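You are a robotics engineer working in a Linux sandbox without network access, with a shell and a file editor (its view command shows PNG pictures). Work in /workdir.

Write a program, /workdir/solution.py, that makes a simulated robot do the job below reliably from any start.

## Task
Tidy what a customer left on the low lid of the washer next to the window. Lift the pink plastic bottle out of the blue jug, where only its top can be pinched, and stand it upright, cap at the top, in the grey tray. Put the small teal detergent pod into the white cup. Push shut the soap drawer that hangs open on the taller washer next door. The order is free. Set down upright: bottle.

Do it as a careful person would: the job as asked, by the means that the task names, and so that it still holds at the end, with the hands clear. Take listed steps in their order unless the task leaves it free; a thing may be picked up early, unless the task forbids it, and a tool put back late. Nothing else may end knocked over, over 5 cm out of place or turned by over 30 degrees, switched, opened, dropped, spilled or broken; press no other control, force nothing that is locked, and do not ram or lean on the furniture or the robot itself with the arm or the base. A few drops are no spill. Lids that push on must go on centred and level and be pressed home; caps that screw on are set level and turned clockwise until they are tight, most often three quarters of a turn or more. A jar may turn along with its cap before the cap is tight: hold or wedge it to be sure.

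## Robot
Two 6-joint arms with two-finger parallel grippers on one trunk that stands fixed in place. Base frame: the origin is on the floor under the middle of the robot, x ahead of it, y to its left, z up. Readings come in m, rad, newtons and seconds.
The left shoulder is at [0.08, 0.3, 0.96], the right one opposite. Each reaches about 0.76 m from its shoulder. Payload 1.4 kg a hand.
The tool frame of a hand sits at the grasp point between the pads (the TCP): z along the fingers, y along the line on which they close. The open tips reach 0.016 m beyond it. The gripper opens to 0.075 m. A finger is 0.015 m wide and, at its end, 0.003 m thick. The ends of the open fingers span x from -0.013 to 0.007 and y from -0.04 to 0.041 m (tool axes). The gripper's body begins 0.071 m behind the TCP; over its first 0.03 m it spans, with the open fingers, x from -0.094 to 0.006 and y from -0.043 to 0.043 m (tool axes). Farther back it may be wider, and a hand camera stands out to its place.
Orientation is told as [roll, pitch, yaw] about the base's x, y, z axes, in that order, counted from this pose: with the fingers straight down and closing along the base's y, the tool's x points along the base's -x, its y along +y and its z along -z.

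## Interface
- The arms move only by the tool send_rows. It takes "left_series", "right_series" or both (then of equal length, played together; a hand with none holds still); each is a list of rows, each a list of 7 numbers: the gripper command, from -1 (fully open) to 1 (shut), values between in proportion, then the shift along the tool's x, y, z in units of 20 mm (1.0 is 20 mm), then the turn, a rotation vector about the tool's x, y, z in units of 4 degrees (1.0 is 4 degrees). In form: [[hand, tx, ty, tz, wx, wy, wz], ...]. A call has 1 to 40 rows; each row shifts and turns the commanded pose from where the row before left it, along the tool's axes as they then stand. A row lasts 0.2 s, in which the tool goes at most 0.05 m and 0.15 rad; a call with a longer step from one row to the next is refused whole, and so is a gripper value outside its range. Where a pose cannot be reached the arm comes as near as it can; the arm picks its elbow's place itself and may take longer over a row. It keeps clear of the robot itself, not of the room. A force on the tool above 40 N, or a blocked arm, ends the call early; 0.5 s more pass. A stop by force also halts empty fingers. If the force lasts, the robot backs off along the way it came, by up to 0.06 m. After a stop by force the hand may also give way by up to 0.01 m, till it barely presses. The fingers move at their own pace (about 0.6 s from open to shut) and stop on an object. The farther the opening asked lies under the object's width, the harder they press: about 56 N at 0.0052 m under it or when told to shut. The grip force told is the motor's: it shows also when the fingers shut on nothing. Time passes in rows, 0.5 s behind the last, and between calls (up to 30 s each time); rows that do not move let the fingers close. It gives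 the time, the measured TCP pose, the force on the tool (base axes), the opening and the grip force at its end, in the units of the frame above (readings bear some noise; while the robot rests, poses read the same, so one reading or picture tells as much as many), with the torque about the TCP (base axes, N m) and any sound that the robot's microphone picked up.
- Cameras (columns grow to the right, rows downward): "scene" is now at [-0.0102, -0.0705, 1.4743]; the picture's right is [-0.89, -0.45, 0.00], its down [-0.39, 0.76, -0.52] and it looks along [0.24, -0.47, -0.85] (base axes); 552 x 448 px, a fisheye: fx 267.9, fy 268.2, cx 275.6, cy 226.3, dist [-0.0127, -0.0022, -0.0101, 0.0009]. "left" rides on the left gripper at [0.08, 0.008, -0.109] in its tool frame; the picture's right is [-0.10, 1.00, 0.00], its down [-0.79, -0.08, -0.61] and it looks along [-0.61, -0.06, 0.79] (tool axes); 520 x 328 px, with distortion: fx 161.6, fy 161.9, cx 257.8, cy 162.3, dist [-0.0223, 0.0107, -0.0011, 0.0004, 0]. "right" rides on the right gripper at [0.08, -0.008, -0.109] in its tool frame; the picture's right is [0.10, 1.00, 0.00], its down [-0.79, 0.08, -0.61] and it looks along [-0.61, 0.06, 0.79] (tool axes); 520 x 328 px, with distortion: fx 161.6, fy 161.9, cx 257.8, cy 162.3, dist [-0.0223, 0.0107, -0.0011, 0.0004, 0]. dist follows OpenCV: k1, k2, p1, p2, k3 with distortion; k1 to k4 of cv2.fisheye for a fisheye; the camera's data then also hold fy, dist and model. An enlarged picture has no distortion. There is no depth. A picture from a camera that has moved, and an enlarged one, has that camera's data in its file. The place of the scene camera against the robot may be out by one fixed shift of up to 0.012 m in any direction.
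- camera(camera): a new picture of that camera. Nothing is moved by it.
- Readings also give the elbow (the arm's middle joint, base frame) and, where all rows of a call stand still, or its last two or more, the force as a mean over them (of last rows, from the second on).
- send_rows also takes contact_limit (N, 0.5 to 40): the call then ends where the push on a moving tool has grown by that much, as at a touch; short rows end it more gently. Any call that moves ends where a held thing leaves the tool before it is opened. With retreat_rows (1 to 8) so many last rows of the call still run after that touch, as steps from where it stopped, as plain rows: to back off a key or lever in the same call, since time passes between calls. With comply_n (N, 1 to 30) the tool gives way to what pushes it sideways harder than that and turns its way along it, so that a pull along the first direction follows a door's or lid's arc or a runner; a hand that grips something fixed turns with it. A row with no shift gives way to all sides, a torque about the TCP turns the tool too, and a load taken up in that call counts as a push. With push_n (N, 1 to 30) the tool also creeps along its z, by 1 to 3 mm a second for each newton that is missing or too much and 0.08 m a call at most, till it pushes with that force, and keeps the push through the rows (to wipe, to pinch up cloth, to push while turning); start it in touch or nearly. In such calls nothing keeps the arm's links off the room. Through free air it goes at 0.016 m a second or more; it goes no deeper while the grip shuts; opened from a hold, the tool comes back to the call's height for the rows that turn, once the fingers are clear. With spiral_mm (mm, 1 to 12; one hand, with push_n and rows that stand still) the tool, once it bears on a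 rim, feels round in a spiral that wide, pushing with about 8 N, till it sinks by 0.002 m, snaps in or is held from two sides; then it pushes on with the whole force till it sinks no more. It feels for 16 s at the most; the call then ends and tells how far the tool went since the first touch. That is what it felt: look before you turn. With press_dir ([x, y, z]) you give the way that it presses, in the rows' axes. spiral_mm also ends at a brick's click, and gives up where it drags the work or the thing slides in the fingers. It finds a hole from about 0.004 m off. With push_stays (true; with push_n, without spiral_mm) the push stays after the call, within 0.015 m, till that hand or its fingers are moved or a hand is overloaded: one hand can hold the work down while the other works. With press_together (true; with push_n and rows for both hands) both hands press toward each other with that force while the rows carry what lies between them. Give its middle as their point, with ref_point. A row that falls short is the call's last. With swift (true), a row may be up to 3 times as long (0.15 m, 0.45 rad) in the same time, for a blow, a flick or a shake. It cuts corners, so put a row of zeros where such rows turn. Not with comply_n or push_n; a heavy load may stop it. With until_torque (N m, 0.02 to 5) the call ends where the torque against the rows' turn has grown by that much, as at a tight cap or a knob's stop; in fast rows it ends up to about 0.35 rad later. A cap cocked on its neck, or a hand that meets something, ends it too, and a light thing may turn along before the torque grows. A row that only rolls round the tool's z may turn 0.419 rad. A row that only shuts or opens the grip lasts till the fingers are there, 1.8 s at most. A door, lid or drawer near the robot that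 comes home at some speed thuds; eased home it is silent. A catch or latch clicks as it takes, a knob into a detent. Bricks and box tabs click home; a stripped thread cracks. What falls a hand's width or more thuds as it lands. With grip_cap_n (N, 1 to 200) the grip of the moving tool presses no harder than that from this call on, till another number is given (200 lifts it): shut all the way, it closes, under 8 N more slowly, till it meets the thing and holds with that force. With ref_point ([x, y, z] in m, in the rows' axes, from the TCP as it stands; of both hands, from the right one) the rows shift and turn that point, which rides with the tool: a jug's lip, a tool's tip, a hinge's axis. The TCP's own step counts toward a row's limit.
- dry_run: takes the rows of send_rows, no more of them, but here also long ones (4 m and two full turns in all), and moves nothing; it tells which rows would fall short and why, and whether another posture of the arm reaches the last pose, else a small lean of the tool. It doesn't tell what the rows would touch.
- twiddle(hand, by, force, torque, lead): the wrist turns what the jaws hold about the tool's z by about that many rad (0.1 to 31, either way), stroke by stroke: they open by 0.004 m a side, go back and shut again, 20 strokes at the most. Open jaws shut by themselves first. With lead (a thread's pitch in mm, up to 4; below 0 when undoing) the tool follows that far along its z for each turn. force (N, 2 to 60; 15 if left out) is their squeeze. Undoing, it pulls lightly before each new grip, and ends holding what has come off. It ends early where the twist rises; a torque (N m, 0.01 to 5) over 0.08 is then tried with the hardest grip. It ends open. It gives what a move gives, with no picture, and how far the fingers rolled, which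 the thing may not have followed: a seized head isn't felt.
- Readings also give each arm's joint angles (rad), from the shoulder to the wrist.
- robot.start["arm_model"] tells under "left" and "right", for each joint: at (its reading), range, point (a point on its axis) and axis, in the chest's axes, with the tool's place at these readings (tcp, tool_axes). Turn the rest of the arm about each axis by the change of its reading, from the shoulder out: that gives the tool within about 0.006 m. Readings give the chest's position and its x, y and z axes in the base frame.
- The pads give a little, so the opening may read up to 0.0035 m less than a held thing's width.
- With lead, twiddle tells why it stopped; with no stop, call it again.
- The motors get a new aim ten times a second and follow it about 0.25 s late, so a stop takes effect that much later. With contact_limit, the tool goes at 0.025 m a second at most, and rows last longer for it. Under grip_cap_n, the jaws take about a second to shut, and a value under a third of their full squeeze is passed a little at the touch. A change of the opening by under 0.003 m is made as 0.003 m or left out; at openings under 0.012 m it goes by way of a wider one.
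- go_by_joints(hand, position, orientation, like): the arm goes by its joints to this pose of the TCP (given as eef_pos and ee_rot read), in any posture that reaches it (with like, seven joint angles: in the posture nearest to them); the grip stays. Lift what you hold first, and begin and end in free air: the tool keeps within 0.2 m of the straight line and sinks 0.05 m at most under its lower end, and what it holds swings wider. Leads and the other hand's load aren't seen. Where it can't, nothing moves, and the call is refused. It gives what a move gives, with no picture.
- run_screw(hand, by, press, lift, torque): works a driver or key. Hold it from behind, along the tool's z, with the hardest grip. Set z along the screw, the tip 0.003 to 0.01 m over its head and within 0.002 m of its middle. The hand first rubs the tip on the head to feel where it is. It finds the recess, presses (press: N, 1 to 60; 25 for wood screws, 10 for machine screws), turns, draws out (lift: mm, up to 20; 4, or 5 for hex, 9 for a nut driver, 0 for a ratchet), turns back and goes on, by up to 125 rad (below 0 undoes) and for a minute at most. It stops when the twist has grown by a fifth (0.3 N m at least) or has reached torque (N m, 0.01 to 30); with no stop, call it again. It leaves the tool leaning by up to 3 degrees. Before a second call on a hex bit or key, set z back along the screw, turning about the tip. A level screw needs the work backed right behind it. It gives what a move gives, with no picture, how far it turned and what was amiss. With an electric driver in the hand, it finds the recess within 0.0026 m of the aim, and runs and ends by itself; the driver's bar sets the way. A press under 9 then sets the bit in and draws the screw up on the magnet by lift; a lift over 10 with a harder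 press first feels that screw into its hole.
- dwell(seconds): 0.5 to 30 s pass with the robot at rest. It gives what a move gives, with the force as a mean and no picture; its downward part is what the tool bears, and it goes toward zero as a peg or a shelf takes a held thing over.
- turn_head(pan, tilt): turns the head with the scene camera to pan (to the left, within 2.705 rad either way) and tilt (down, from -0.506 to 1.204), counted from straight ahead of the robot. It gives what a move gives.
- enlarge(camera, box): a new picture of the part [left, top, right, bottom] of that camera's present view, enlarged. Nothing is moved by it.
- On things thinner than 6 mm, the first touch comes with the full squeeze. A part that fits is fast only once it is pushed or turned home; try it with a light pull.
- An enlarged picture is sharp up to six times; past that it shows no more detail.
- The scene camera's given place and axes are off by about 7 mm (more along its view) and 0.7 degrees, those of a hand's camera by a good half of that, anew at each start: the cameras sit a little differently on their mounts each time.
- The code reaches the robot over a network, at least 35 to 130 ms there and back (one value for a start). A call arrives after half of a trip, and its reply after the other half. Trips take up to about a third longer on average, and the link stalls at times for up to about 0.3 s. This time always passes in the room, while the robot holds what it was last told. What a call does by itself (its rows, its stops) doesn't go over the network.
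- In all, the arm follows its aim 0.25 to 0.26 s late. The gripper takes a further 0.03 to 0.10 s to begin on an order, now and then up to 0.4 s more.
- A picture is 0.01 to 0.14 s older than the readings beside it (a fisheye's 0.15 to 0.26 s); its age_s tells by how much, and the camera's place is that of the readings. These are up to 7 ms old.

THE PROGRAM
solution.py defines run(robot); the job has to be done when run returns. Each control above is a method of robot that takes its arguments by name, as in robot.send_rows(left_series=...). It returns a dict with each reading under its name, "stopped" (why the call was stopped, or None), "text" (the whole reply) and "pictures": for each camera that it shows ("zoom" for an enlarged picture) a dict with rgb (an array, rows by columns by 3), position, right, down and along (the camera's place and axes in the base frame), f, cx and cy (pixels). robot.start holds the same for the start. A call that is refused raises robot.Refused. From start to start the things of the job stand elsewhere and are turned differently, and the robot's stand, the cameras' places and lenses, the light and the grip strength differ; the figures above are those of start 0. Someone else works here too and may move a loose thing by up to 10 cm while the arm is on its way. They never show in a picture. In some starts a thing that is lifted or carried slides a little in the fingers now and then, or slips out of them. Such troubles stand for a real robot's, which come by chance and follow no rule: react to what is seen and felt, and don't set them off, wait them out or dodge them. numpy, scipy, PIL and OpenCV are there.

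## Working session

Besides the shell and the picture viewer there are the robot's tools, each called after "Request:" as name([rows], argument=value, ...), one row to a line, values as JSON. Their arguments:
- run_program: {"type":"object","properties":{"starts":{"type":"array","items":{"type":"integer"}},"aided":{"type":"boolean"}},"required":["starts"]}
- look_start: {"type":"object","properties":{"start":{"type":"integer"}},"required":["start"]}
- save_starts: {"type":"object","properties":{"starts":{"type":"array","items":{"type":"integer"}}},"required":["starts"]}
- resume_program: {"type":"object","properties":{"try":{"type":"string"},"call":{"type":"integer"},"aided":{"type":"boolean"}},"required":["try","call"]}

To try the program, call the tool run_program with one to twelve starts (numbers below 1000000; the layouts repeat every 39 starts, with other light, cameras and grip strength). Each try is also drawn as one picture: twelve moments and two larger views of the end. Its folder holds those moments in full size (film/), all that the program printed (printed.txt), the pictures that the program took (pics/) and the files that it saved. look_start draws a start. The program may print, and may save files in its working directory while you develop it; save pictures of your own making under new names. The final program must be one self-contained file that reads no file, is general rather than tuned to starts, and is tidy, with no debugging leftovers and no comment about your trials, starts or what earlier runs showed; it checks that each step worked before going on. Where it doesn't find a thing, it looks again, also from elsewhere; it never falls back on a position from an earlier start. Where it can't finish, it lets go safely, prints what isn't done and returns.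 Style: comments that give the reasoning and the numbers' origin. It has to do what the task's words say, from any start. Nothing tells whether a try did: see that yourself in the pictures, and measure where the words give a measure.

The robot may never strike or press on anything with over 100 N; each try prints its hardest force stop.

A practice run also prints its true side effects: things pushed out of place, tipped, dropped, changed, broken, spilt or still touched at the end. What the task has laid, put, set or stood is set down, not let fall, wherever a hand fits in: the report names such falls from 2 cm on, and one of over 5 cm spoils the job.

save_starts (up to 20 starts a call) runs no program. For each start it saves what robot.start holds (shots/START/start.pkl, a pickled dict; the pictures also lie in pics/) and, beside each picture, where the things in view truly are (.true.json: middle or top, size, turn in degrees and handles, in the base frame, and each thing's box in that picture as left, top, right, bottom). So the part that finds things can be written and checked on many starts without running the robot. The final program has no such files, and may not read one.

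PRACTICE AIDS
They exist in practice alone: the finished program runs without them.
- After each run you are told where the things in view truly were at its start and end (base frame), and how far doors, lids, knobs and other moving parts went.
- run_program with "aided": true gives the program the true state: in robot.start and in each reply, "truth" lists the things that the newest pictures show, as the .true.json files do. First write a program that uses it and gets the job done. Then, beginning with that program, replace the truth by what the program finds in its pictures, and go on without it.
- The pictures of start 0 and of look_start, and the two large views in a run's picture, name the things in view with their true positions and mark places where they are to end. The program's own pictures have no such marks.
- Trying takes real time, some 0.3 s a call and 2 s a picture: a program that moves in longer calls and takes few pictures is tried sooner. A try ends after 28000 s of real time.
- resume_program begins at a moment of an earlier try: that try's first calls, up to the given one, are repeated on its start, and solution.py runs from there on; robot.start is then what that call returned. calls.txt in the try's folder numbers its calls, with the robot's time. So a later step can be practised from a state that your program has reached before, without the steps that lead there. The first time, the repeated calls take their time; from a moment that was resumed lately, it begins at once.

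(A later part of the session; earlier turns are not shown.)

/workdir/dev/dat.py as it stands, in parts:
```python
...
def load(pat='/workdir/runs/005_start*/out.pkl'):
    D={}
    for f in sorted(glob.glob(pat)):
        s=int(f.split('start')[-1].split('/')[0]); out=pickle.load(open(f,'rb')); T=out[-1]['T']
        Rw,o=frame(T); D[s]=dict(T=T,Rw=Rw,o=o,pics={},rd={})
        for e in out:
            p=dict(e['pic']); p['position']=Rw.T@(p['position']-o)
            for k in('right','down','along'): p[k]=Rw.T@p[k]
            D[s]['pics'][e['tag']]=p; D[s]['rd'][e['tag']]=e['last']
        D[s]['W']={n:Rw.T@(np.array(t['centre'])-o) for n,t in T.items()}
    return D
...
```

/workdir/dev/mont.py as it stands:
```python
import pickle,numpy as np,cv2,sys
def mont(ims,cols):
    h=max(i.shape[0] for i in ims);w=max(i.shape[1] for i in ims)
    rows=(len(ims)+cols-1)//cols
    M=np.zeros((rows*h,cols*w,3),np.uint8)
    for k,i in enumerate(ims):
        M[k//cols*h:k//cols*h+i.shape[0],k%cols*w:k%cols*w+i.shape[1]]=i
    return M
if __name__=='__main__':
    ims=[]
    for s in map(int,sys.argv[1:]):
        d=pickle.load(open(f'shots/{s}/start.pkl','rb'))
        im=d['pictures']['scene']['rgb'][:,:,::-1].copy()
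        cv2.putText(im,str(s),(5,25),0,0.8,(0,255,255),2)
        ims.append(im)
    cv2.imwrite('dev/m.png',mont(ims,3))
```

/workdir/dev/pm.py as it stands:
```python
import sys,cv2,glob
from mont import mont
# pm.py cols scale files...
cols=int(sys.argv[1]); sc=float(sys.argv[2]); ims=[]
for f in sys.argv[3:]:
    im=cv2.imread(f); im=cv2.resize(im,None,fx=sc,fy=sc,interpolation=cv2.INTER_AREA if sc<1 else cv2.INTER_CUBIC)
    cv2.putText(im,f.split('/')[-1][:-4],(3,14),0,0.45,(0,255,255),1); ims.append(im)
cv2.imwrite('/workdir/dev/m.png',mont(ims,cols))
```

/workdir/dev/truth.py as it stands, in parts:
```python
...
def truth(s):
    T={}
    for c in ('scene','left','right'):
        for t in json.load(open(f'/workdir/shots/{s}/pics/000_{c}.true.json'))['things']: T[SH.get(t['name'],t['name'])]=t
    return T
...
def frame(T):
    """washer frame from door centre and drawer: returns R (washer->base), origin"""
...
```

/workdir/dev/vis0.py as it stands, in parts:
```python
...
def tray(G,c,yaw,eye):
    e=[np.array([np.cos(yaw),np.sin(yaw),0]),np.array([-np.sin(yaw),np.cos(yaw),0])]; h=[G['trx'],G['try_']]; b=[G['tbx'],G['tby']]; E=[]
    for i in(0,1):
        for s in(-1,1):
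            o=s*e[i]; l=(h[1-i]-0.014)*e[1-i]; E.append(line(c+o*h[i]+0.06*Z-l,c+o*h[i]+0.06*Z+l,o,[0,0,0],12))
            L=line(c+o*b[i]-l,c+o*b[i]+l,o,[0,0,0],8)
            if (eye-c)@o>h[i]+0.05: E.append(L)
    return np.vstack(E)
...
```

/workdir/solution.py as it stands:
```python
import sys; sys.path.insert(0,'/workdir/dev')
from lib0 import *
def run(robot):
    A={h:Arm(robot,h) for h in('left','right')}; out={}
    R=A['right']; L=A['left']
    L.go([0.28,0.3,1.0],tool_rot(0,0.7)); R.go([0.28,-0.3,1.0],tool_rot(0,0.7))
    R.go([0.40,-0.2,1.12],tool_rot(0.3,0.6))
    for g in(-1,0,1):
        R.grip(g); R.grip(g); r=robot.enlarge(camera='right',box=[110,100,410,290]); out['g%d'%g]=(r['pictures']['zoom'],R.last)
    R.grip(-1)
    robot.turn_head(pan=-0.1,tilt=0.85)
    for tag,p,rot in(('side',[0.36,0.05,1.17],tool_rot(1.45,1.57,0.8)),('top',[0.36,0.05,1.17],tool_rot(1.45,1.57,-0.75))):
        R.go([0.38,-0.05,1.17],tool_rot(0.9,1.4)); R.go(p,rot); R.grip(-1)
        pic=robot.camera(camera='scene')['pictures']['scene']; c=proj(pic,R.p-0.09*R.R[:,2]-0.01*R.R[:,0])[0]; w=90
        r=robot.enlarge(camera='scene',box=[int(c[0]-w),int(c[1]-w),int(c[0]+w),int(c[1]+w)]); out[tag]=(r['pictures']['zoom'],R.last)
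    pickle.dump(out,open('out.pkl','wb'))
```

View /workdir/start0/pics/000_scene.png

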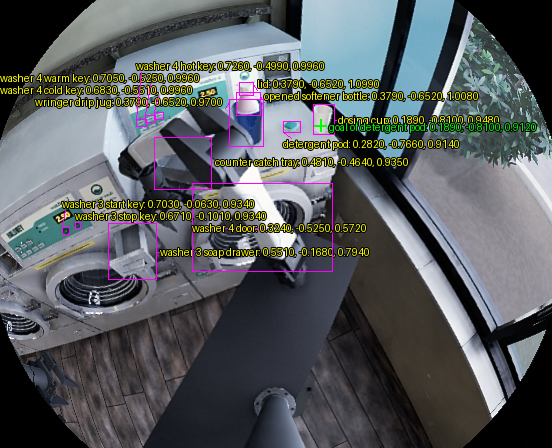

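```bash
cd /workdir; ls runs/005_start11/pics | grep png; cat runs/005_start11/solution.py; cat runs/005_start11/calls.txt | head -50
```

```text
000_left.png
000_right.png
000_scene.png
006_scene.png
007_zoom.png
008_zoom.png
009_zoom.png
010_zoom.png
016_right.png
017_zoom.png
024_right.png
025_zoom.png
031_right.png
032_zoom.png
040_left.png
041_zoom.png
import sys; sys.path.insert(0,'/workdir/dev')
from lib0 import *
from truth import frame
def run(robot):
    A={h:Arm(robot,h) for h in('left','right')}
    T=tr(robot.start); out=[]
    def keep(tag,r):
        T.update(tr(r)); pic=list(r['pictures'].values())[0]
        out.append(dict(tag=tag,pic=pic,T=dict(T),rd={k:v for k,v in r.items() if k not in('pictures','text','truth')},last={h:{k:v for k,v in A[h].last.items() if k not in('pictures','text','truth')} for h in A})); return pic
    def park(h):
        s=1 if h=='left' else -1; a=A[h]
        az=np.arctan2(a.p[1]-.3*s,a.p[0]-.06)
        a.go([0.06+0.24*np.cos(az),0.3*s+0.24*np.sin(az),1.0],tool_rot(az,0.7))
    for h in A: park(h)
    A['right'].go([0.3,-0.3,1.0],tool_rot(0,0.7))
    c=np.array(T['bottle']['centre'])
    robot.turn_head(pan=float(np.arctan2(c[1],c[0])+0.12),tilt=0.7)
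    pic=keep('scene',robot.camera(camera='scene'))
    Rw,o=frame(T)
    def zoom(tag,P,w,h=None):
        c=proj(pic,P)[0]; h=h or w
        keep(tag,robot.enlarge(camera='scene',box=[int(max(0,c[0]-w)),int(max(0,c[1]-h)),int(min(552,c[0]+w)),int(min(448,c[1]+h))]))
    zoom('lid',Rw@[0.14,0.0,0.96]+o,120,90)
    zoom('lidL',Rw@[0.14,0.17,0.98]+o,60)
    zoom('lidR',Rw@[0.14,-0.17,0.98]+o,60)
    zoom('drawer',Rw@[-0.03,0.5,0.86]+o,70)
    def view(h,name,z,pitch,back,tag):
        s=1 if h=='left' else -1; a=A[h]
        p=np.r_[T[name]['centre'][:2],z]; az=np.arctan2(p[1]-.3*s,p[0]-.06); R=tool_rot(az,pitch)
        q=p-back*R[:,2]
        while ik(h,q,R)[0] is None or ik(h,q,R)[1]>0.505: q=q-0.005*np.array([np.cos(az),np.sin(az),0])
        a.go(np.r_[a.p[:2],max(q[2],1.1)],tool_rot(az,max(pitch,1.1)))
        a.go(np.r_[q[:2],max(q[2],1.1)],tool_rot(az,max(pitch,1.1))); a.go(q,R); a.grip(-1)
        keep(tag+'_'+h,robot.camera(camera=h)); keep(tag+'z_'+h,robot.enlarge(camera=h,box=[130,40,390,204]))
    view('right','bottle',1.10,1.35,0.07,'bottle')
    A['right'].go(A['right'].p-0.08*A['right'].R[:,2])
    view('right','cup',1.06,1.15,0.05,'cup')
    if 'pod' in T: view('right','pod',0.95,0.75,0.15,'pod')
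    A['right'].go(A['right'].p+[0,0,0.05]); park('right')
    h='left' if Rw[1,0]>-0.3 else 'right'
    view(h,'tray',1.12,1.3,0.12,'tray'); park(h)
    pickle.dump(out,open('out.pkl','wb'))
1 1.8 s send_rows
2 3.5 s send_rows
3 4.3 s send_rows
4 5.6 s turn_head
5 5.7 s camera
6 5.8 s enlarge
7 5.8 s enlarge
8 5.9 s enlarge
9 6.0 s enlarge
10 7.8 s send_rows
11 10.8 s send_rows
12 11.5 s send_rows
13 12.5 s send_rows
14 12.5 s camera
15 12.6 s enlarge
16 13.8 s send_rows
17 14.9 s send_rows
18 16.9 s send_rows
19 17.7 s send_rows
20 18.7 s send_rows
21 18.7 s camera
22 18.8 s enlarge
23 19.8 s send_rows
24 20.9 s send_rows
25 22.1 s send_rows
26 23.1 s send_rows
27 23.1 s camera
28 23.2 s enlarge
29 24.0 s send_rows
30 27.0 s send_rows
31 28.8 s send_rows
32 31.9 s send_rows
33 32.7 s send_rows
34 33.6 s send_rows
35 33.7 s camera
36 33.8 s enlarge
37 37.0 s send_rows
```

```bash
cd /workdir/dev; python pm.py 3 1.0 ../runs/005_start11/pics/{006_scene,007_zoom,010_zoom,016_right,024_right,031_right,017_zoom,025_zoom,032_zoom}.png
```

```text
(no output)
```

View /workdir/dev/m.png

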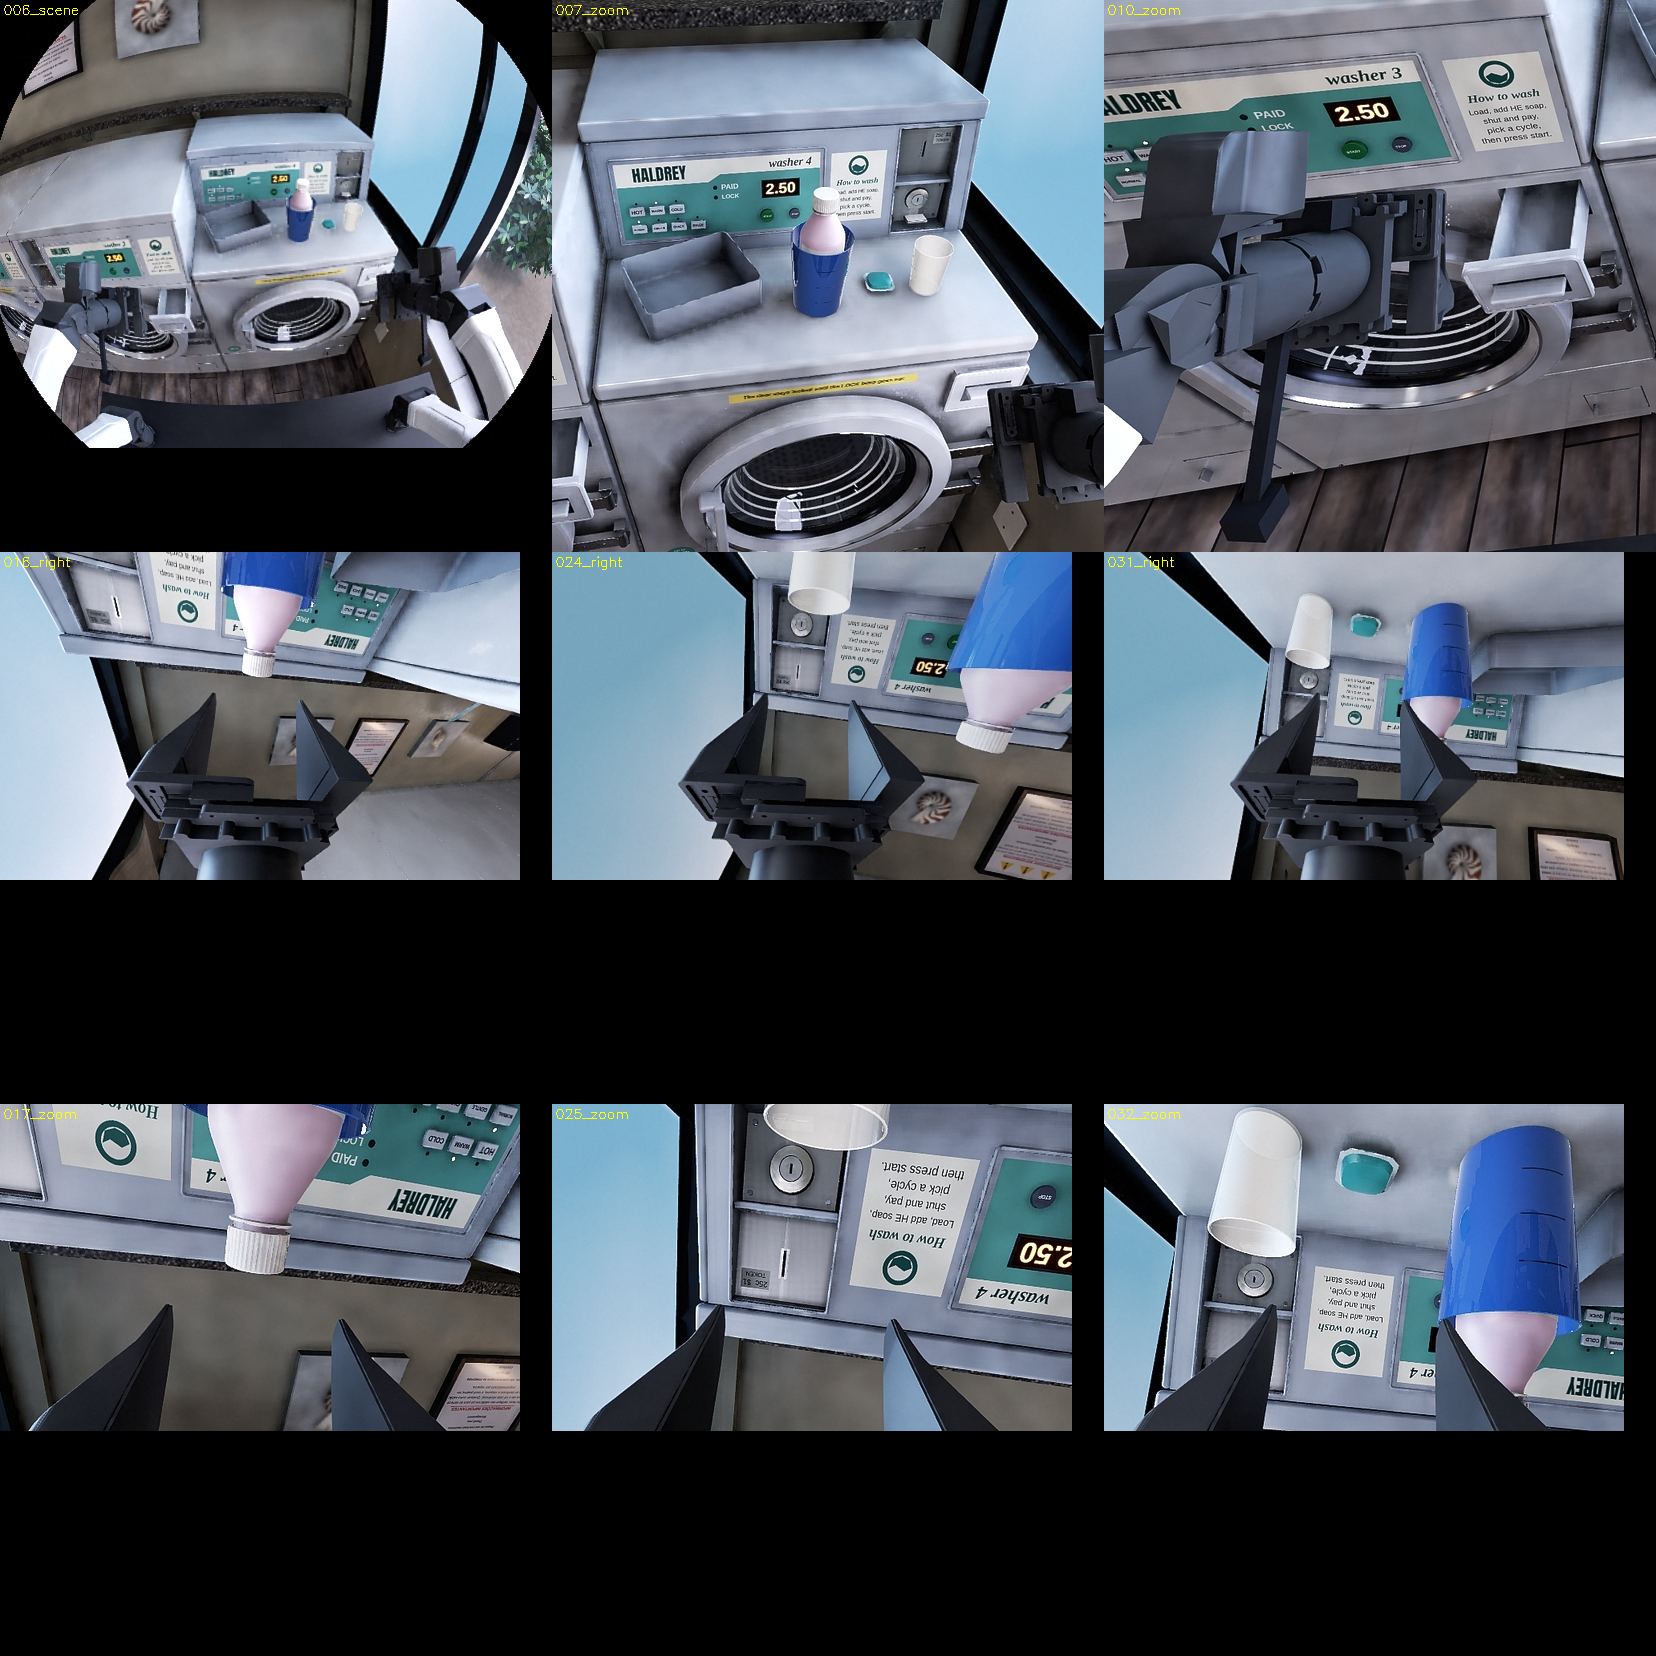

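```bash
mkdir -p /workdir/dev/src; cd /workdir/dev/src; cat > a_geometry.py <<'EOF'
"""Tidy the low washer: drawer shut, pod into the cup, bottle out of the jug into the tray.

All work is done in the washer's frame: the origin lies on the floor under the low washer's
door, x points into the washer, y to the left, z up. The printed control panels are fixed
landmarks in that frame. Every picture, of the head or of a hand, is matched against them and
against the outlines of the things, which tells where the camera and the things truly are.
So the errors of the cameras' mounts and of the soft arms drop out.
"""
import copy
import itertools

import cv2
import numpy as np
from scipy.spatial.transform import Rotation

X, Y, Z = np.eye(3)


class Trouble(Exception):
    """A step went otherwise than planned; the job looks again and plans anew."""


# ---------------------------------------------------------------------------------------------
# Geometry

def unit(v):
    return v / np.maximum(np.linalg.norm(v, axis=-1, keepdims=True), 1e-9)


def dot(a, b):
    return (a * b).sum(-1)


def heading(angle):
    """Level unit vectors."""
    return np.stack([np.cos(angle), np.sin(angle), np.zeros_like(angle)], -1)


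def bearing(v):
    return np.arctan2(v[..., 1], v[..., 0])


def turn(vector):
    """Rotation matrices of rotation vectors."""
    vector = np.asarray(vector, float)
    return Rotation.from_rotvec(vector.reshape(-1, 3)).as_matrix().reshape(vector.shape + (3,))


def turn_vector(matrix):
    return Rotation.from_matrix(matrix).as_rotvec()


def rotated(matrix, v):
    return (matrix @ np.asarray(v)[..., None])[..., 0]


def grid(*values):
    """All combinations of the values, one to a row."""
    return np.stack(np.meshgrid(*values, indexing="ij"), -1).reshape(-1, len(values))


def steps(half, step):
    """Values from about -half to half."""
    count = int(round(half / step))
    return step * np.arange(-count, count + 1)


def ramp(value, low, high):
    return np.clip((value - low) / (high - low), 0, 1)


def round_solid(*profile):
    """Points on a solid of revolution about z, from (radius, height) pairs."""
    around = heading(np.linspace(0, 2 * np.pi, 36, endpoint=False))
    return np.vstack([radius * around + height * Z for radius, height in profile])


def square_solid(*profile):
    """Points on a solid with rounded corners, from (half x, half y, corner radius, height)."""
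    around = heading(np.radians(grid([0, 90, 180, 270], [1, 23, 45, 67, 89]).sum(1)))
    return np.vstack([np.sign(around) * [x - corner, y - corner, 0] + corner * around + height * Z
                      for x, y, corner, height in profile])


# An edge point is a row of 12 numbers: its place, the edge's direction, the way out of the
# patch that the edge bounds, and the step in RGB on going that way (zeros where any will do).

def edge_points(*columns):
    return np.concatenate(np.broadcast_arrays(*(np.asarray(c, float) for c in columns)), -1)


def straight_edge(start, end, outward, contrast, count):
    share = (np.arange(count)[:, None] + 0.5) / count
    return edge_points(start + share * (end - start), unit(end - start), outward, contrast)


def outline(cloud, eye, contrast, count):
    """Evenly spaced edge points on the silhouette of a convex cloud, as seen from the eye."""
    centre = cloud.mean(0)
    ahead = unit(centre - eye)
    across = unit(np.cross(ahead, [0.001, 0, 1]))
    rays = cloud - eye
    flat = rays @ np.column_stack([across, np.cross(ahead, across)])
    flat /= np.maximum(rays @ ahead, 1e-3)[:, None]
    hull = cv2.convexHull(flat.astype(np.float32), returnPoints=False)[:, 0]
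    hull = np.r_[hull, hull[0]]
    length = np.r_[0, np.cumsum(np.linalg.norm(np.diff(flat[hull], axis=0), axis=1))]
    along = np.interp((np.arange(count) + 0.5) / count * length[-1], length, np.arange(len(hull)))
    start, end = cloud[hull[along.astype(int)]], cloud[hull[along.astype(int) + 1]]
    points = start + (along % 1)[:, None] * (end - start)
    return edge_points(points, unit(end - start), unit(points - centre), contrast)


EOF
cat > b_room.py <<'EOF'
# ---------------------------------------------------------------------------------------------
# What the washers and the things look like. The lengths (m) and colours were measured in the
# cameras' pictures; the colours only give the direction of the step across an edge.

LID = 0.905
LID_LOW, LID_HIGH = np.array([0.0, -0.335]), np.array([0.275, 0.335])
TEAL, WHITE, GREY = np.array([[60, 135, 130], [210, 208, 205], [150, 152, 165]])
BLACK, YELLOW, BLUE = np.array([[20, 15, 15], [200, 185, 90], [35, 65, 150]])
PANEL_SLOPE = 0.1605
TALL_PANEL = np.array([-0.2902, 0.5492, -0.037])  # the tall washer's panel from the low one's
WASHER_PITCH = 0.69

JUG_HEIGHT, JUG_RADIUS = 0.13, 0.046
CUP_HEIGHT, CUP_RADIUS = 0.085, 0.031
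TRAY_HEIGHT, TRAY_HALF = 0.06, np.array([0.075, 0.095])
POD_HEIGHT, POD_WIDTH = 0.019, 0.043
BOTTLE_RADIUS, CAP_RADIUS = 0.034, 0.018
CAP_BOTTOM, CAP_TOP = 0.179, 0.201
FLOOR_THICKNESS = 0.004  # of the jug and of the tray
DRAWER_SHUT = np.array([-0.012, 0.42, 0.745])  # the middle of its front's lower edge

# Boxes (low corner, high corner) that the arms keep out of.
FURNITURE = np.array([
    [[-0.010, -0.345, 0.0], [1.0, 0.345, LID]],      # low washer
    [[0.275, -0.345, 0.0], [1.0, 0.345, 1.18]],      # its control tower
    [[0.250, -0.290, 0.0], [1.0, -0.180, 0.98]],     # the coin tray on it
    [[-0.015, 0.345, 0.0], [1.0, 2.000, 1.15]],      # tall washers
    [[-0.085, -0.240, 0.0], [0.0, 0.240, 0.80]],     # doors
    [[-0.085, 0.450, 0.0], [0.0, 0.930, 0.78]],
    [[-2.000, -1.000, 0.0], [1.0, -0.400, 2.50]],    # window wall
])


def on_panel(y, z):
    return np.array([0.2908 + PANEL_SLOPE * (z - 0.964), y, z])


def landmark_edges():
    """The borders of what is printed on the two washers."""
    up = unit(np.array([PANEL_SLOPE, 0, 1]))

    def border(corners, contrast, place=on_panel, sides=None):
        """Corners (y, z) go round the patch anticlockwise, as seen from the front."""
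        points = [place(*corner) for corner in corners]
        edges = []
        for start, end in list(zip(points, points[1:] + points[:1]))[:sides]:
            count = max(2, int(np.linalg.norm(end - start) / 0.012))
            edges.append(straight_edge(start, end, np.cross(X, end - start), contrast, count))
        return np.vstack(edges)

    def box(left, right, bottom, top):
        return [(left, bottom), (right, bottom), (right, top), (left, top)]

    left, right, bottom, top, low, high = 0.3031, -0.0467, 0.9433, 1.0791, 1.039, 1.0515
    angle = np.linspace(0, 2 * np.pi, 12, endpoint=False)[:, None]
    spoke = np.cos(angle) * Y + np.sin(angle) * up
    panel = np.vstack([
        border([(left, low), (left, bottom), (right, bottom), (right, high)], GREY - TEAL, sides=3),
        border([(right, high), (0.1282, high), (0.1492, low), (left, low)], WHITE - TEAL, sides=3),
        border([(right, high), (right, top), (left, top), (left, low)], GREY - WHITE, sides=3),
        border(box(0.0569, -0.0104, 1.0038, 1.0357), TEAL - BLACK),    # price display
        border(box(-0.0667, -0.1669, 0.9464, 1.0748), GREY - WHITE),   # sticker, and its logo
        edge_points(on_panel(-0.1169, 1.0506) + 0.0178 * spoke, np.cross(X, spoke), spoke,
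                    WHITE - TEAL)])
    label = border(box(0.1518, -0.148, 0.8303, 0.8501), GREY - YELLOW,
                   lambda y, z: np.array([-0.008, y, z]))
    return np.vstack([panel, panel + np.r_[TALL_PANEL, np.zeros(9)],
                      label, label + np.r_[WASHER_PITCH * Y, np.zeros(9)]])


LANDMARKS = landmark_edges()

# The convex parts of each thing, from its foot: (points, colour step outward, edge points).
PARTS = {
    "jug": [(round_solid((0.038, 0), (JUG_RADIUS, JUG_HEIGHT)), GREY - BLUE, 60)],
    "cup": [(round_solid((0.025, 0), (CUP_RADIUS, CUP_HEIGHT)), [-30, -15, 5], 56)],
    "pod": [(square_solid((0.015, 0.015, 0.007, 0.002), (0.020, 0.020, 0.008, 0.0095),
                          (0.018, 0.018, 0.008, 0.015), (0.012, 0.012, 0.007, POD_HEIGHT)),
             GREY - TEAL, 40)],
    "tray": [(square_solid((*TRAY_HALF, 0.012, 0), (*TRAY_HALF, 0.012, TRAY_HEIGHT)), [1, 1, 1], 70),
             (square_solid((*TRAY_HALF, 0.012, TRAY_HEIGHT)), [0, 0, 0], 50)],
    "bottle": [(round_solid((0.031, 0), (BOTTLE_RADIUS, 0.005), (BOTTLE_RADIUS, 0.126),
                            (0.032, 0.136), (0.016, 0.171)), [-60, -30, -40], 90),
               (round_solid((CAP_RADIUS, CAP_BOTTOM), (CAP_RADIUS, CAP_TOP)), [-1, -1, -0.8], 30)],
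    "drawer": [(grid([0], [-0.062, 0.062], [0, 0.095]), [0, 0, 0], 50),
               (grid([-0.028, 0], [-0.04, 0.04], [0.06, 0.067]), [0, 0, 0], 30)],
}


class Body:
    """Something rigid with a place and axes, which a fit may shift and turn about its place."""

    def __init__(self, name, place=(0, 0, 0), axes=np.eye(3), edges=None):
        self.name, self.place, self.axes = name, np.array(place, float), np.array(axes)
        self.fixed_edges = edges

    def nudge(self, step):
        self.place, self.axes = self.place + step[:3], turn(step[3:]) @ self.axes

    def point(self, local):
        return self.place + np.asarray(local) @ self.axes.T

    def clouds(self):
        return [self.point(cloud) for cloud, _, _ in PARTS.get(self.name, [])]

    def edges(self, eye):
        if self.fixed_edges is None:
            return np.vstack([outline(self.point(cloud), eye, contrast, count)
                              for cloud, contrast, count in PARTS[self.name]])
        place, along, outward, contrast = np.split(self.fixed_edges, 4, axis=1)
        return edge_points(self.point(place), along @ self.axes.T, outward @ self.axes.T, contrast)


WASHERS = Body("washers", edges=LANDMARKS)


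EOF
cat > c_vision.py <<'EOF'
# ---------------------------------------------------------------------------------------------
# Pictures, and fitting edges to them

class View(Body):
    """A picture from a camera that rides on a body: the head, or a hand's tool frame."""

    def __init__(self, picture, place, axes):
        """The carrier's place and axes are given in the frame of the picture's own data."""
        super().__init__("view", place, axes)
        camera = np.column_stack([picture[key] for key in ("right", "down", "along")])
        self.mount_place = (np.array(picture["position"]) - self.place) @ self.axes
        self.mount_axes = self.axes.T @ Rotation.from_matrix(camera).as_matrix()
        self.focal = np.array([picture["f"], picture.get("fy", picture["f"])])
        self.centre = np.array([picture["cx"], picture["cy"]])
        self.fisheye = picture.get("model") == "fisheye"
        self.distortion = picture.get("dist")
        self.image = picture["rgb"].astype(np.float32)
        self.robot_depth = np.full(self.image.shape[:2], 9, np.float32)

    @property
    def eye(self):
        return self.point(self.mount_place)

    def local(self, points):
        return (points - self.eye) @ (self.axes @ self.mount_axes)

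    def project(self, points):
        local, d = self.local(points), self.distortion
        flat, depth = local[..., :2], local[..., 2:]
        if self.fisheye:
            radius = np.linalg.norm(flat, axis=-1, keepdims=True) + 1e-9
            angle = np.arctan2(radius, depth)
            a2 = np.minimum(angle, 1.3) ** 2  # the polynomials only hold inside the picture
            flat = flat / radius * angle * (1 + a2 * (d[0] + a2 * (d[1] + a2 * (d[2] + a2 * d[3]))))
        else:
            flat = flat / np.maximum(depth, 1e-3)
            if d is not None:
                r2, skew = np.minimum(dot(flat, flat), 5)[..., None], np.array([d[3], d[2]])
                radial = 1 + r2 * (d[0] + r2 * (d[1] + r2 * d[4]))
                flat = flat * (radial + 2 * (flat @ skew)[..., None]) + r2 * skew
        return self.centre + self.focal * flat

    def normals(self, edges):
        """The edge points' pixels, and the picture's direction outward across each edge."""
        place = edges[..., :3]
        pixels = self.project(place)
        normal = unit(self.project(place + 1e-4 * edges[..., 3:6]) - pixels)[..., ::-1] * [1, -1]
        outward = self.project(place + 1e-4 * edges[..., 6:9]) - pixels
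        return pixels, normal * np.sign(dot(normal, outward))[..., None]

    def depth_map(self, clouds):
        """How far the robot's parts, or these convex clouds, are at each pixel (with 2 to spare)."""
        depth = self.robot_depth.copy()
        for cloud in clouds:
            ahead = cloud[unit(self.local(cloud))[:, 2] > 0.15]
            if len(ahead) > 2:
                hull = cv2.convexHull(np.round(self.project(ahead)).astype(np.int32))
                layer = np.zeros(depth.shape, np.uint8)
                cv2.fillConvexPoly(layer, hull, 1)
                cv2.polylines(layer, [hull], True, 1, 4)
                distance = np.linalg.norm(cloud - self.eye, axis=1).min()
                depth[(layer > 0) & (depth > distance)] = distance
        return depth

    def depth_before(self, body, bodies):
        return self.depth_map([cloud for other in bodies if other.name != body.name
                               and (body.name, other.name) not in SEEN_PAST
                               for cloud in other.clouds()])

    def sees(self, points, depth):
        pixels = self.project(points)
        inside = np.all((pixels > 3) & (pixels < np.array(depth.shape[::-1]) - 4), -1)
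        return inside & (sample(depth, pixels)[..., 0] > np.linalg.norm(points - self.eye, axis=-1))


# (thing, other): the other, though near, hides nothing of the thing that matters.
SEEN_PAST = {("jug", "bottle"), ("bottle", "tray")}


def sample(image, pixels):
    flat = np.clip(pixels, -1e4, 1e4).reshape(-1, 2).astype(np.float32)
    padded = np.pad(flat, ((0, 1000 - len(flat) % 1000), (0, 0))).reshape(-1, 1000, 2)
    values = cv2.remap(image, padded, None, cv2.INTER_LINEAR, borderMode=cv2.BORDER_REPLICATE)
    channels = values.size // (len(padded) * 1000)
    return values.reshape(-1, channels)[:len(flat)].reshape(pixels.shape[:-1] + (channels,))


def edge_strength(inner, outer, contrast):
    """The relative colour step, as far as it goes the expected way; the light drops out."""
    step = (outer - inner) / ((outer + inner).mean(-1, keepdims=True) / 2 + 25)
    size = np.linalg.norm(step, axis=-1)
    along = dot(step, unit(contrast))
    return np.where(contrast.any(-1), along * np.abs(along) / (size + 1e-6), size)


def edge_score(view, edges, gap, image):
    """From 0 to 1 for each edge point: is there such an edge within gap pixels of it?"""
    pixels, normal = view.normals(edges)
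    inner, outer = sample(image, pixels - gap * normal), sample(image, pixels + gap * normal)
    return np.tanh(np.maximum(edge_strength(inner, outer, edges[..., 9:]), 0) / 0.25)


def match(view, edges, reach):
    """Seeks each edge along its normal. Gives the pixels to it, its weight, and pixels per m."""
    pixels, normal = view.normals(edges)
    offsets = steps(reach + 1.5, 0.5)
    line = pixels[:, None] + offsets[:, None] * normal[:, None]
    along = normal[:, None, ::-1] * [1, -1]
    colours = sum(sample(view.image, line + k * along) for k in (-1, 0, 1)) / 3
    strength = edge_strength(colours[:, :-4], colours[:, 4:], edges[:, None, 9:])
    before, here, after, offsets = strength[:, :-2], strength[:, 1:-1], strength[:, 2:], offsets[3:-3]
    peak = (here >= before) & (here >= after)
    merit = np.where(peak, np.tanh(here / 0.4), -1) * (1 - 0.4 * (offsets / reach) ** 2)
    best = np.arange(len(edges)), merit.argmax(1)
    curve = np.minimum(before[best] - 2 * here[best] + after[best], -1e-6)
    found = offsets[best[1]] + np.clip(0.25 * (before[best] - after[best]) / curve, -0.5, 0.5)
    slope = np.stack([dot(view.project(edges[:, :3] + 1e-5 * axis) - pixels, normal) / 1e-5
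                      for axis in np.eye(3)], 1)
    return found, ramp(here[best], 0.02, 0.12) * peak[best], slope


def blur_of(slope):
    """How far a true edge may lie from the model's: 0.7 pixels of noise and 0.7 mm of shape."""
    return 0.7 * np.hypot(1, 0.001 * np.linalg.norm(slope, axis=1))


def visible_edges(view, body, bodies):
    edges = body.edges(view.eye)
    return edges[view.sees(edges[:, :3], view.depth_before(body, bodies))], len(edges)


def agreement(view, body, bodies):
    """The share of a body's edges that is in view, and the share of those that is found."""
    edges, total = visible_edges(view, body, bodies)
    if not len(edges):
        return 0.0, 0.0
    found, weight, slope = match(view, edges, 4)
    return len(edges) / total, np.mean((weight > 0.15) & (np.abs(found) < 1.6 * blur_of(slope)))


def fit(views, bodies, spreads, reaches=(8, 5, 3, 3), hiding=None):
    """Shifts and turns views and bodies till the bodies' edges lie on those in the pictures.

    spreads tells for each one that may move how far off it may be now, in 3 shifts and 3 turns.
    """
    slots = {key: slice(6 * i, 6 * i + 6) for i, key in enumerate(spreads)}
    stiffness = np.maximum(np.concatenate(list(spreads.values())), 1e-6) ** -2
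    moved = np.zeros(len(stiffness))
    for reach in reaches:
        rows = []
        for view, body in itertools.product(views, bodies):
            edges, _ = visible_edges(view, body, bodies if hiding is None else hiding)
            found, weight, slope = match(view, edges, reach)
            jacobian = np.zeros((len(edges), len(moved)))
            for key, sign in ((body, 1), (view, -1)):
                if key in slots:
                    lever = np.cross(edges[:, :3] - key.place, slope)
                    jacobian[:, slots[key]] = sign * np.hstack([slope, lever])
            rows.append((jacobian, found, weight, blur_of(slope)))
        jacobian, found, weight, blur = (np.concatenate(column) for column in zip(*rows))
        step = np.zeros(len(moved))
        for width in np.geomspace(reach, reach / 4, 6):
            # Stray edges are weighted down. Neighbours err alike, so four count as one.
            miss = (jacobian @ step - found) / np.maximum(width, 1.5 * blur)
            weighted = jacobian.T * weight / (1 + miss ** 2) ** 2 / (4 * blur ** 2)
            step = np.linalg.solve(weighted @ jacobian + np.diag(stiffness),
                                   weighted @ found - stiffness * moved)
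        moved += step
        for key, slot in slots.items():
            key.nudge(step[slot])


def best_few(scores, places, apart, count):
    """Indices of the best scores whose places lie apart from each other."""
    scores, chosen = scores.copy(), []
    while len(chosen) < count and np.isfinite(scores.max()):
        chosen.append(scores.argmax())
        scores[np.linalg.norm(places - places[chosen[-1]], axis=1) < apart] = -np.inf
    return chosen


def align(view, bodies, shift, swing):
    """Corrects a view that may be off by about shift (m) and swing (rad); tells if that worked.

    To the camera such an error looks much like a turn, so turns are tried on a grid first.
    """
    edges = np.vstack([visible_edges(view, body, bodies)[0] for body in bodies])[::2]
    if len(edges) < 20:
        return False
    span = 2.5 * np.hypot(swing, shift / np.median(np.linalg.norm(edges[:, :3] - view.eye, axis=1)))
    step = max(2.5 / view.focal[0], span / 12)
    turns = grid(steps(span, step), steps(span, step), steps(2 * swing, 0.04))
    turns = turns @ (view.axes @ view.mount_axes).T
    turned = np.repeat(edges[None], len(turns), 0)
    turned[..., :3] = view.eye + (edges[:, :3] - view.eye) @ turn(turns)
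    gap = step * view.focal[0]
    scores = edge_score(view, turned, gap, cv2.GaussianBlur(view.image, None, gap / 2)).mean(1)
    trials = []
    for index in best_few(scores, turns, 2.5 * step, 3):
        trial = copy.copy(view)
        trial.nudge(np.r_[np.cross(turns[index], view.place - view.eye), turns[index]])
        fit([trial], bodies, {trial: np.repeat([shift, swing], 3)}, (8, 6, 4, 3))
        shares = np.array([agreement(trial, body, bodies) for body in bodies])
        counts = [len(body.edges(view.eye)) for body in bodies] * shares[:, 0]
        trials.append((counts @ shares[:, 1] / max(counts.sum(), 40), trial))
    share, best = max(trials, key=lambda trial: trial[0])
    view.place, view.axes = best.place, best.axes
    return share > 0.4


def colour_cues(image, grey):
    """For each thing a map from 0 to 1 of its colour, told from the washers' grey paint."""
    ratio = np.log((cv2.GaussianBlur(image, None, 1) + 8) / (grey + 8)).astype(np.float32)
    red, blue, light = ratio[..., 0] - ratio[..., 1], ratio[..., 2] - ratio[..., 1], ratio.mean(-1)
    return {
        "jug": ramp(blue, 0.15, 0.35) * ramp(-red, 0.0, 0.15),
        "pod": ramp(-red, 0.2, 0.5) * ramp(-blue, -0.3, -0.12),
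        "cup": ramp(red - blue, 0.02, 0.12) * ramp(light, -0.4, -0.1),
        "tray": ramp(-light, 0.1, 0.6) * ramp(-np.hypot(red, blue), -0.4, -0.25),
        "bottle": ramp(red, 0.03, 0.12) * ramp(red + blue, 0.02, 0.1) * ramp(light, -0.6, -0.3),
        "yellow": ramp(-blue, 0.15, 0.4) * ramp(red, -0.1, 0.05),
    }


def locate_robot(picture):
    """The base frame as a body in the washer's frame, from a head picture; None if not in it."""
    view = View(picture, np.zeros(3), np.eye(3))
    lit = view.image[view.image.mean(-1) > 60]
    cues = colour_cues(view.image, np.median(lit, 0))
    # Each panel is teal inside and not around it, and each label is yellow.
    inside = np.array([on_panel(y, z) for y, z in grid(np.linspace(-0.03, 0.29, 7), [0.955, 1.025])])
    around = np.array([on_panel(y, z) for y, z in np.vstack([
        grid(np.linspace(-0.03, 0.29, 4), [0.92, 1.08]), grid([-0.075, 0.33], [0.96, 0.99, 1.02])])])
    label = grid([-0.008], np.linspace(-0.13, 0.13, 7), [0.84])
    patches = [(np.vstack([inside, inside + TALL_PANEL]), cues["pod"], 1.0),
               (np.vstack([around, around + TALL_PANEL]), cues["pod"], -1.0),
               (np.vstack([label, label + WASHER_PITCH * Y]), cues["yellow"], 0.3)]
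    # A robot that reaches the lid stands within this range; the second grid is the finer one.
    best = np.array([-0.6, 0.15, 0.0])
    for halves, sizes in (((0.24, 0.4, 1.3), (0.03, 0.03, 0.04)),
                          ((0.04, 0.06, 0.08), (0.008, 0.008, 0.01))):
        stands = best + grid(*map(steps, halves, sizes))
        places, axes = stands * [1, 1, 0], turn(stands[:, 2:] * Z)
        scores = sum(weight * sample(cue, view.project((points - places[:, None]) @ axes)).mean((1, 2))
                     for points, cue, weight in patches)
        best = stands[scores.argmax()]
    view.place, view.axes = best * [1, 1, 0], turn(best[2] * Z)
    # The camera's own errors are left to the looks that follow: here the base only slides.
    fit([view], [WASHERS], {view: [0.03, 0.03, 0.01, 0.005, 0.005, 0.05]}, (5, 4, 3, 2))
    if scores.max() < 0.35 or agreement(view, WASHERS, [])[1] < 0.3:
        return None
    return Body("base", view.place * [1, 1, 0], turn(bearing(view.axes[:, 0]) * Z))


def resting_spread(name, shift):
    """How a thing that stands on the lid, or the drawer on its runners, may be off."""
    if name == "drawer":
        return [shift, 0, 0, 0, 0, 0]
    return [shift, shift, 0, 0, 0, 20 * shift if name in ("pod", "tray") else 0]


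def search(view, name, bodies):
    """Seeks a thing all over the lid, by its colour and its outline; None if it isn't seen."""
    depth = view.depth_before(Body(name), bodies)
    spots = grid(np.linspace(0.02, 0.25, 8), np.linspace(-0.31, 0.31, 20), [LID])
    paint = spots[view.sees(spots, depth)]
    if len(paint) < 10:
        return None
    colours = sample(view.image, view.project(paint))
    grey = np.median(colours[colours.mean(1) >= np.median(colours.mean(1))], 0)
    cue = colour_cues(view.image, grey)[name]
    size = 0.008 if name == "tray" else 0.005
    shifts = grid(steps(0.04, size), steps(0.04, size), [0])
    yaws = {"tray": np.arange(0, np.pi, 0.16), "pod": np.arange(0, np.pi / 2, 0.4)}.get(name, [0.0])
    poses, scores = [], []
    # The outline hardly changes within 4 cm, so one is made for each cell of the lid.
    for x, y, yaw in grid(np.arange(0.035, 0.25, 0.08), np.arange(-0.28, 0.3, 0.08), yaws):
        body = Body(name, [x, y, LID], turn(yaw * Z))
        edges = body.edges(view.eye)[:PARTS[name][0][2]:2] + np.pad(shifts, ((0, 0), (0, 9)))[:, None]
        pixels, normal = view.normals(edges)
        gap = max(1.5, 0.8 * size * view.focal[0] / np.linalg.norm(body.place - view.eye))
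        inner, outer = sample(cue, pixels - gap * normal), sample(cue, pixels + gap * normal)
        deep = sample(cue, (pixels + pixels.mean(1, keepdims=True)) / 2)
        merit = (inner + deep - outer)[..., 0] + edge_score(view, edges, gap, view.image)
        seen = view.sees(edges[..., :3], depth)
        scores.append((merit * seen).sum(1) / np.maximum(seen.sum(1), 0.7 * seen.shape[1]) / 3)
        poses.append(shifts + [x, y, yaw])
    poses, scores = np.vstack(poses), np.concatenate(scores)
    trials = []
    for index in best_few(scores, poses * [1, 1, 0.04], 0.02, 3):
        body = Body(name, [*poses[index, :2], LID], turn(poses[index, 2] * Z))
        fit([view], [body], {body: resting_spread(name, 0.01)}, (6, 4, 3), bodies)
        trials.append((scores[index], agreement(view, body, bodies)[1], body))
    score, share, body = max(trials, key=lambda trial: trial[0] + trial[1])
    search.last = score, share, body
    return body if score > 0.35 and share > 0.4 else None


EOF
cd ..; cat > build.py <<'EOF'
import glob,sys
src=''.join(open(f).read() for f in sorted(glob.glob('/workdir/dev/src/*.py'))).rstrip()+'\n'
open('/workdir/dev/sol.py','w').write(src)
if 'dev' in sys.argv: open('/workdir/solution.py','w').write(src+"\n\nimport sys\nsys.path.insert(0,'/workdir/dev')\nimport hook\nrun=hook.wrap(globals())\n")
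if 'final' in sys.argv: open('/workdir/solution.py','w').write(src)
EOF
python build.py
cat > u1.py <<'EOF'
import pickle,time,numpy as np,sol
from truth import *
from dat import load
np.set_printoptions(precision=4,suppress=True,linewidth=200)
for s in range(39):
    d=pickle.load(open(f'../shots/{s}/start.pkl','rb')); T=truth(s); Rw,o=frame(T); t=time.time()
    b=sol.locate_robot(d['pictures']['scene'])
    if b is None: print(s,None); continue
    # error of the lid's centre in the base frame
    c=np.array([0.12,0,0]); print(s,((c-b.place)@b.axes-(Rw@c+o))[:2],round(np.degrees(sol.bearing(b.axes[:,0])+sol.bearing(Rw[:,0])),1),round(time.time()-t,2),end=' | ')
EOF
python u1.py
```

```text
0 [ 0.0045 -0.0004] 0.0 0.55 | 1 [ 0.0271 -0.015 ] -0.3 0.54 | 2 [ 0.0236 -0.0008] -0.6 0.48 | 3 [0.0106 0.0054] -0.4 0.48 | 4 [-0.0064 -0.0037] -0.2 0.51 | 5 [0.0255 0.0085] -0.7 0.47 | 6 [-0.0046 -0.0052] 0.3 0.48 | 7 [-0.0017 -0.0092] 0.1 0.48 | 8 [ 0.0077 -0.0144] -0.1 0.47 | 9 [ 0.025  -0.0043] -1.0 0.52 | 10 [ 0.0113 -0.0004] -0.1 0.44 | 11 [0.0201 0.0148] 0.3 0.44 | 12 [0.0089 0.0046] -0.4 0.38 | 13 [-0.0018  0.0037] -1.1 0.42 | 14 [ 0.0093 -0.0109] -0.5 0.44 | 15 [ 0.0264 -0.0034] -0.9 0.33 | 16 [ 0.0122 -0.0055] -0.3 0.35 | 17 [0.0114 0.0183] 0.1 0.35 | 18 [0.0153 0.0267] 0.5 0.34 | 19 [-0.0024  0.0009] -0.3 0.35 | 20 [-0.0051  0.    ] -1.1 0.41 | 21 [ 0.0164 -0.0055] 0.1 0.36 | 22 [ 0.0234 -0.003 ] -0.5 0.37 | 23 [0.0001 0.0021] 0.8 0.33 | 24 [0.0024 0.0085] 0.5 0.41 | 25 [-0.0013  0.0004] -0.1 0.35 | 26 [ 0.0069 -0.0101] -0.2 0.43 | 27 [-0.0079  0.013 ] 0.0 0.5 | 28 [0.0167 0.0047] -0.3 0.55 | 29 [0.0095 0.0061] -0.4 0.55 | 30 [ 0.0121 -0.0027] -1.4 0.57 | 31 [-0.0034 -0.0035] 0.2 0.55 | 32 [ 0.0126 -0.0123] -0.4 0.55 | 33 [ 0.0239 -0.0028] -0.9 0.56 | 34 [-0.0053  0.0034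] 0.7 0.48 | 35 [0.0044 0.0302] -1.1 0.42 | 36 [ 0.0216 -0.0043] -1.1 0.47 | 37 [0.0169 0.0005] 0.1 0.42 | 38 [0.0072 0.003 ] -1.7 0.42 | 
```

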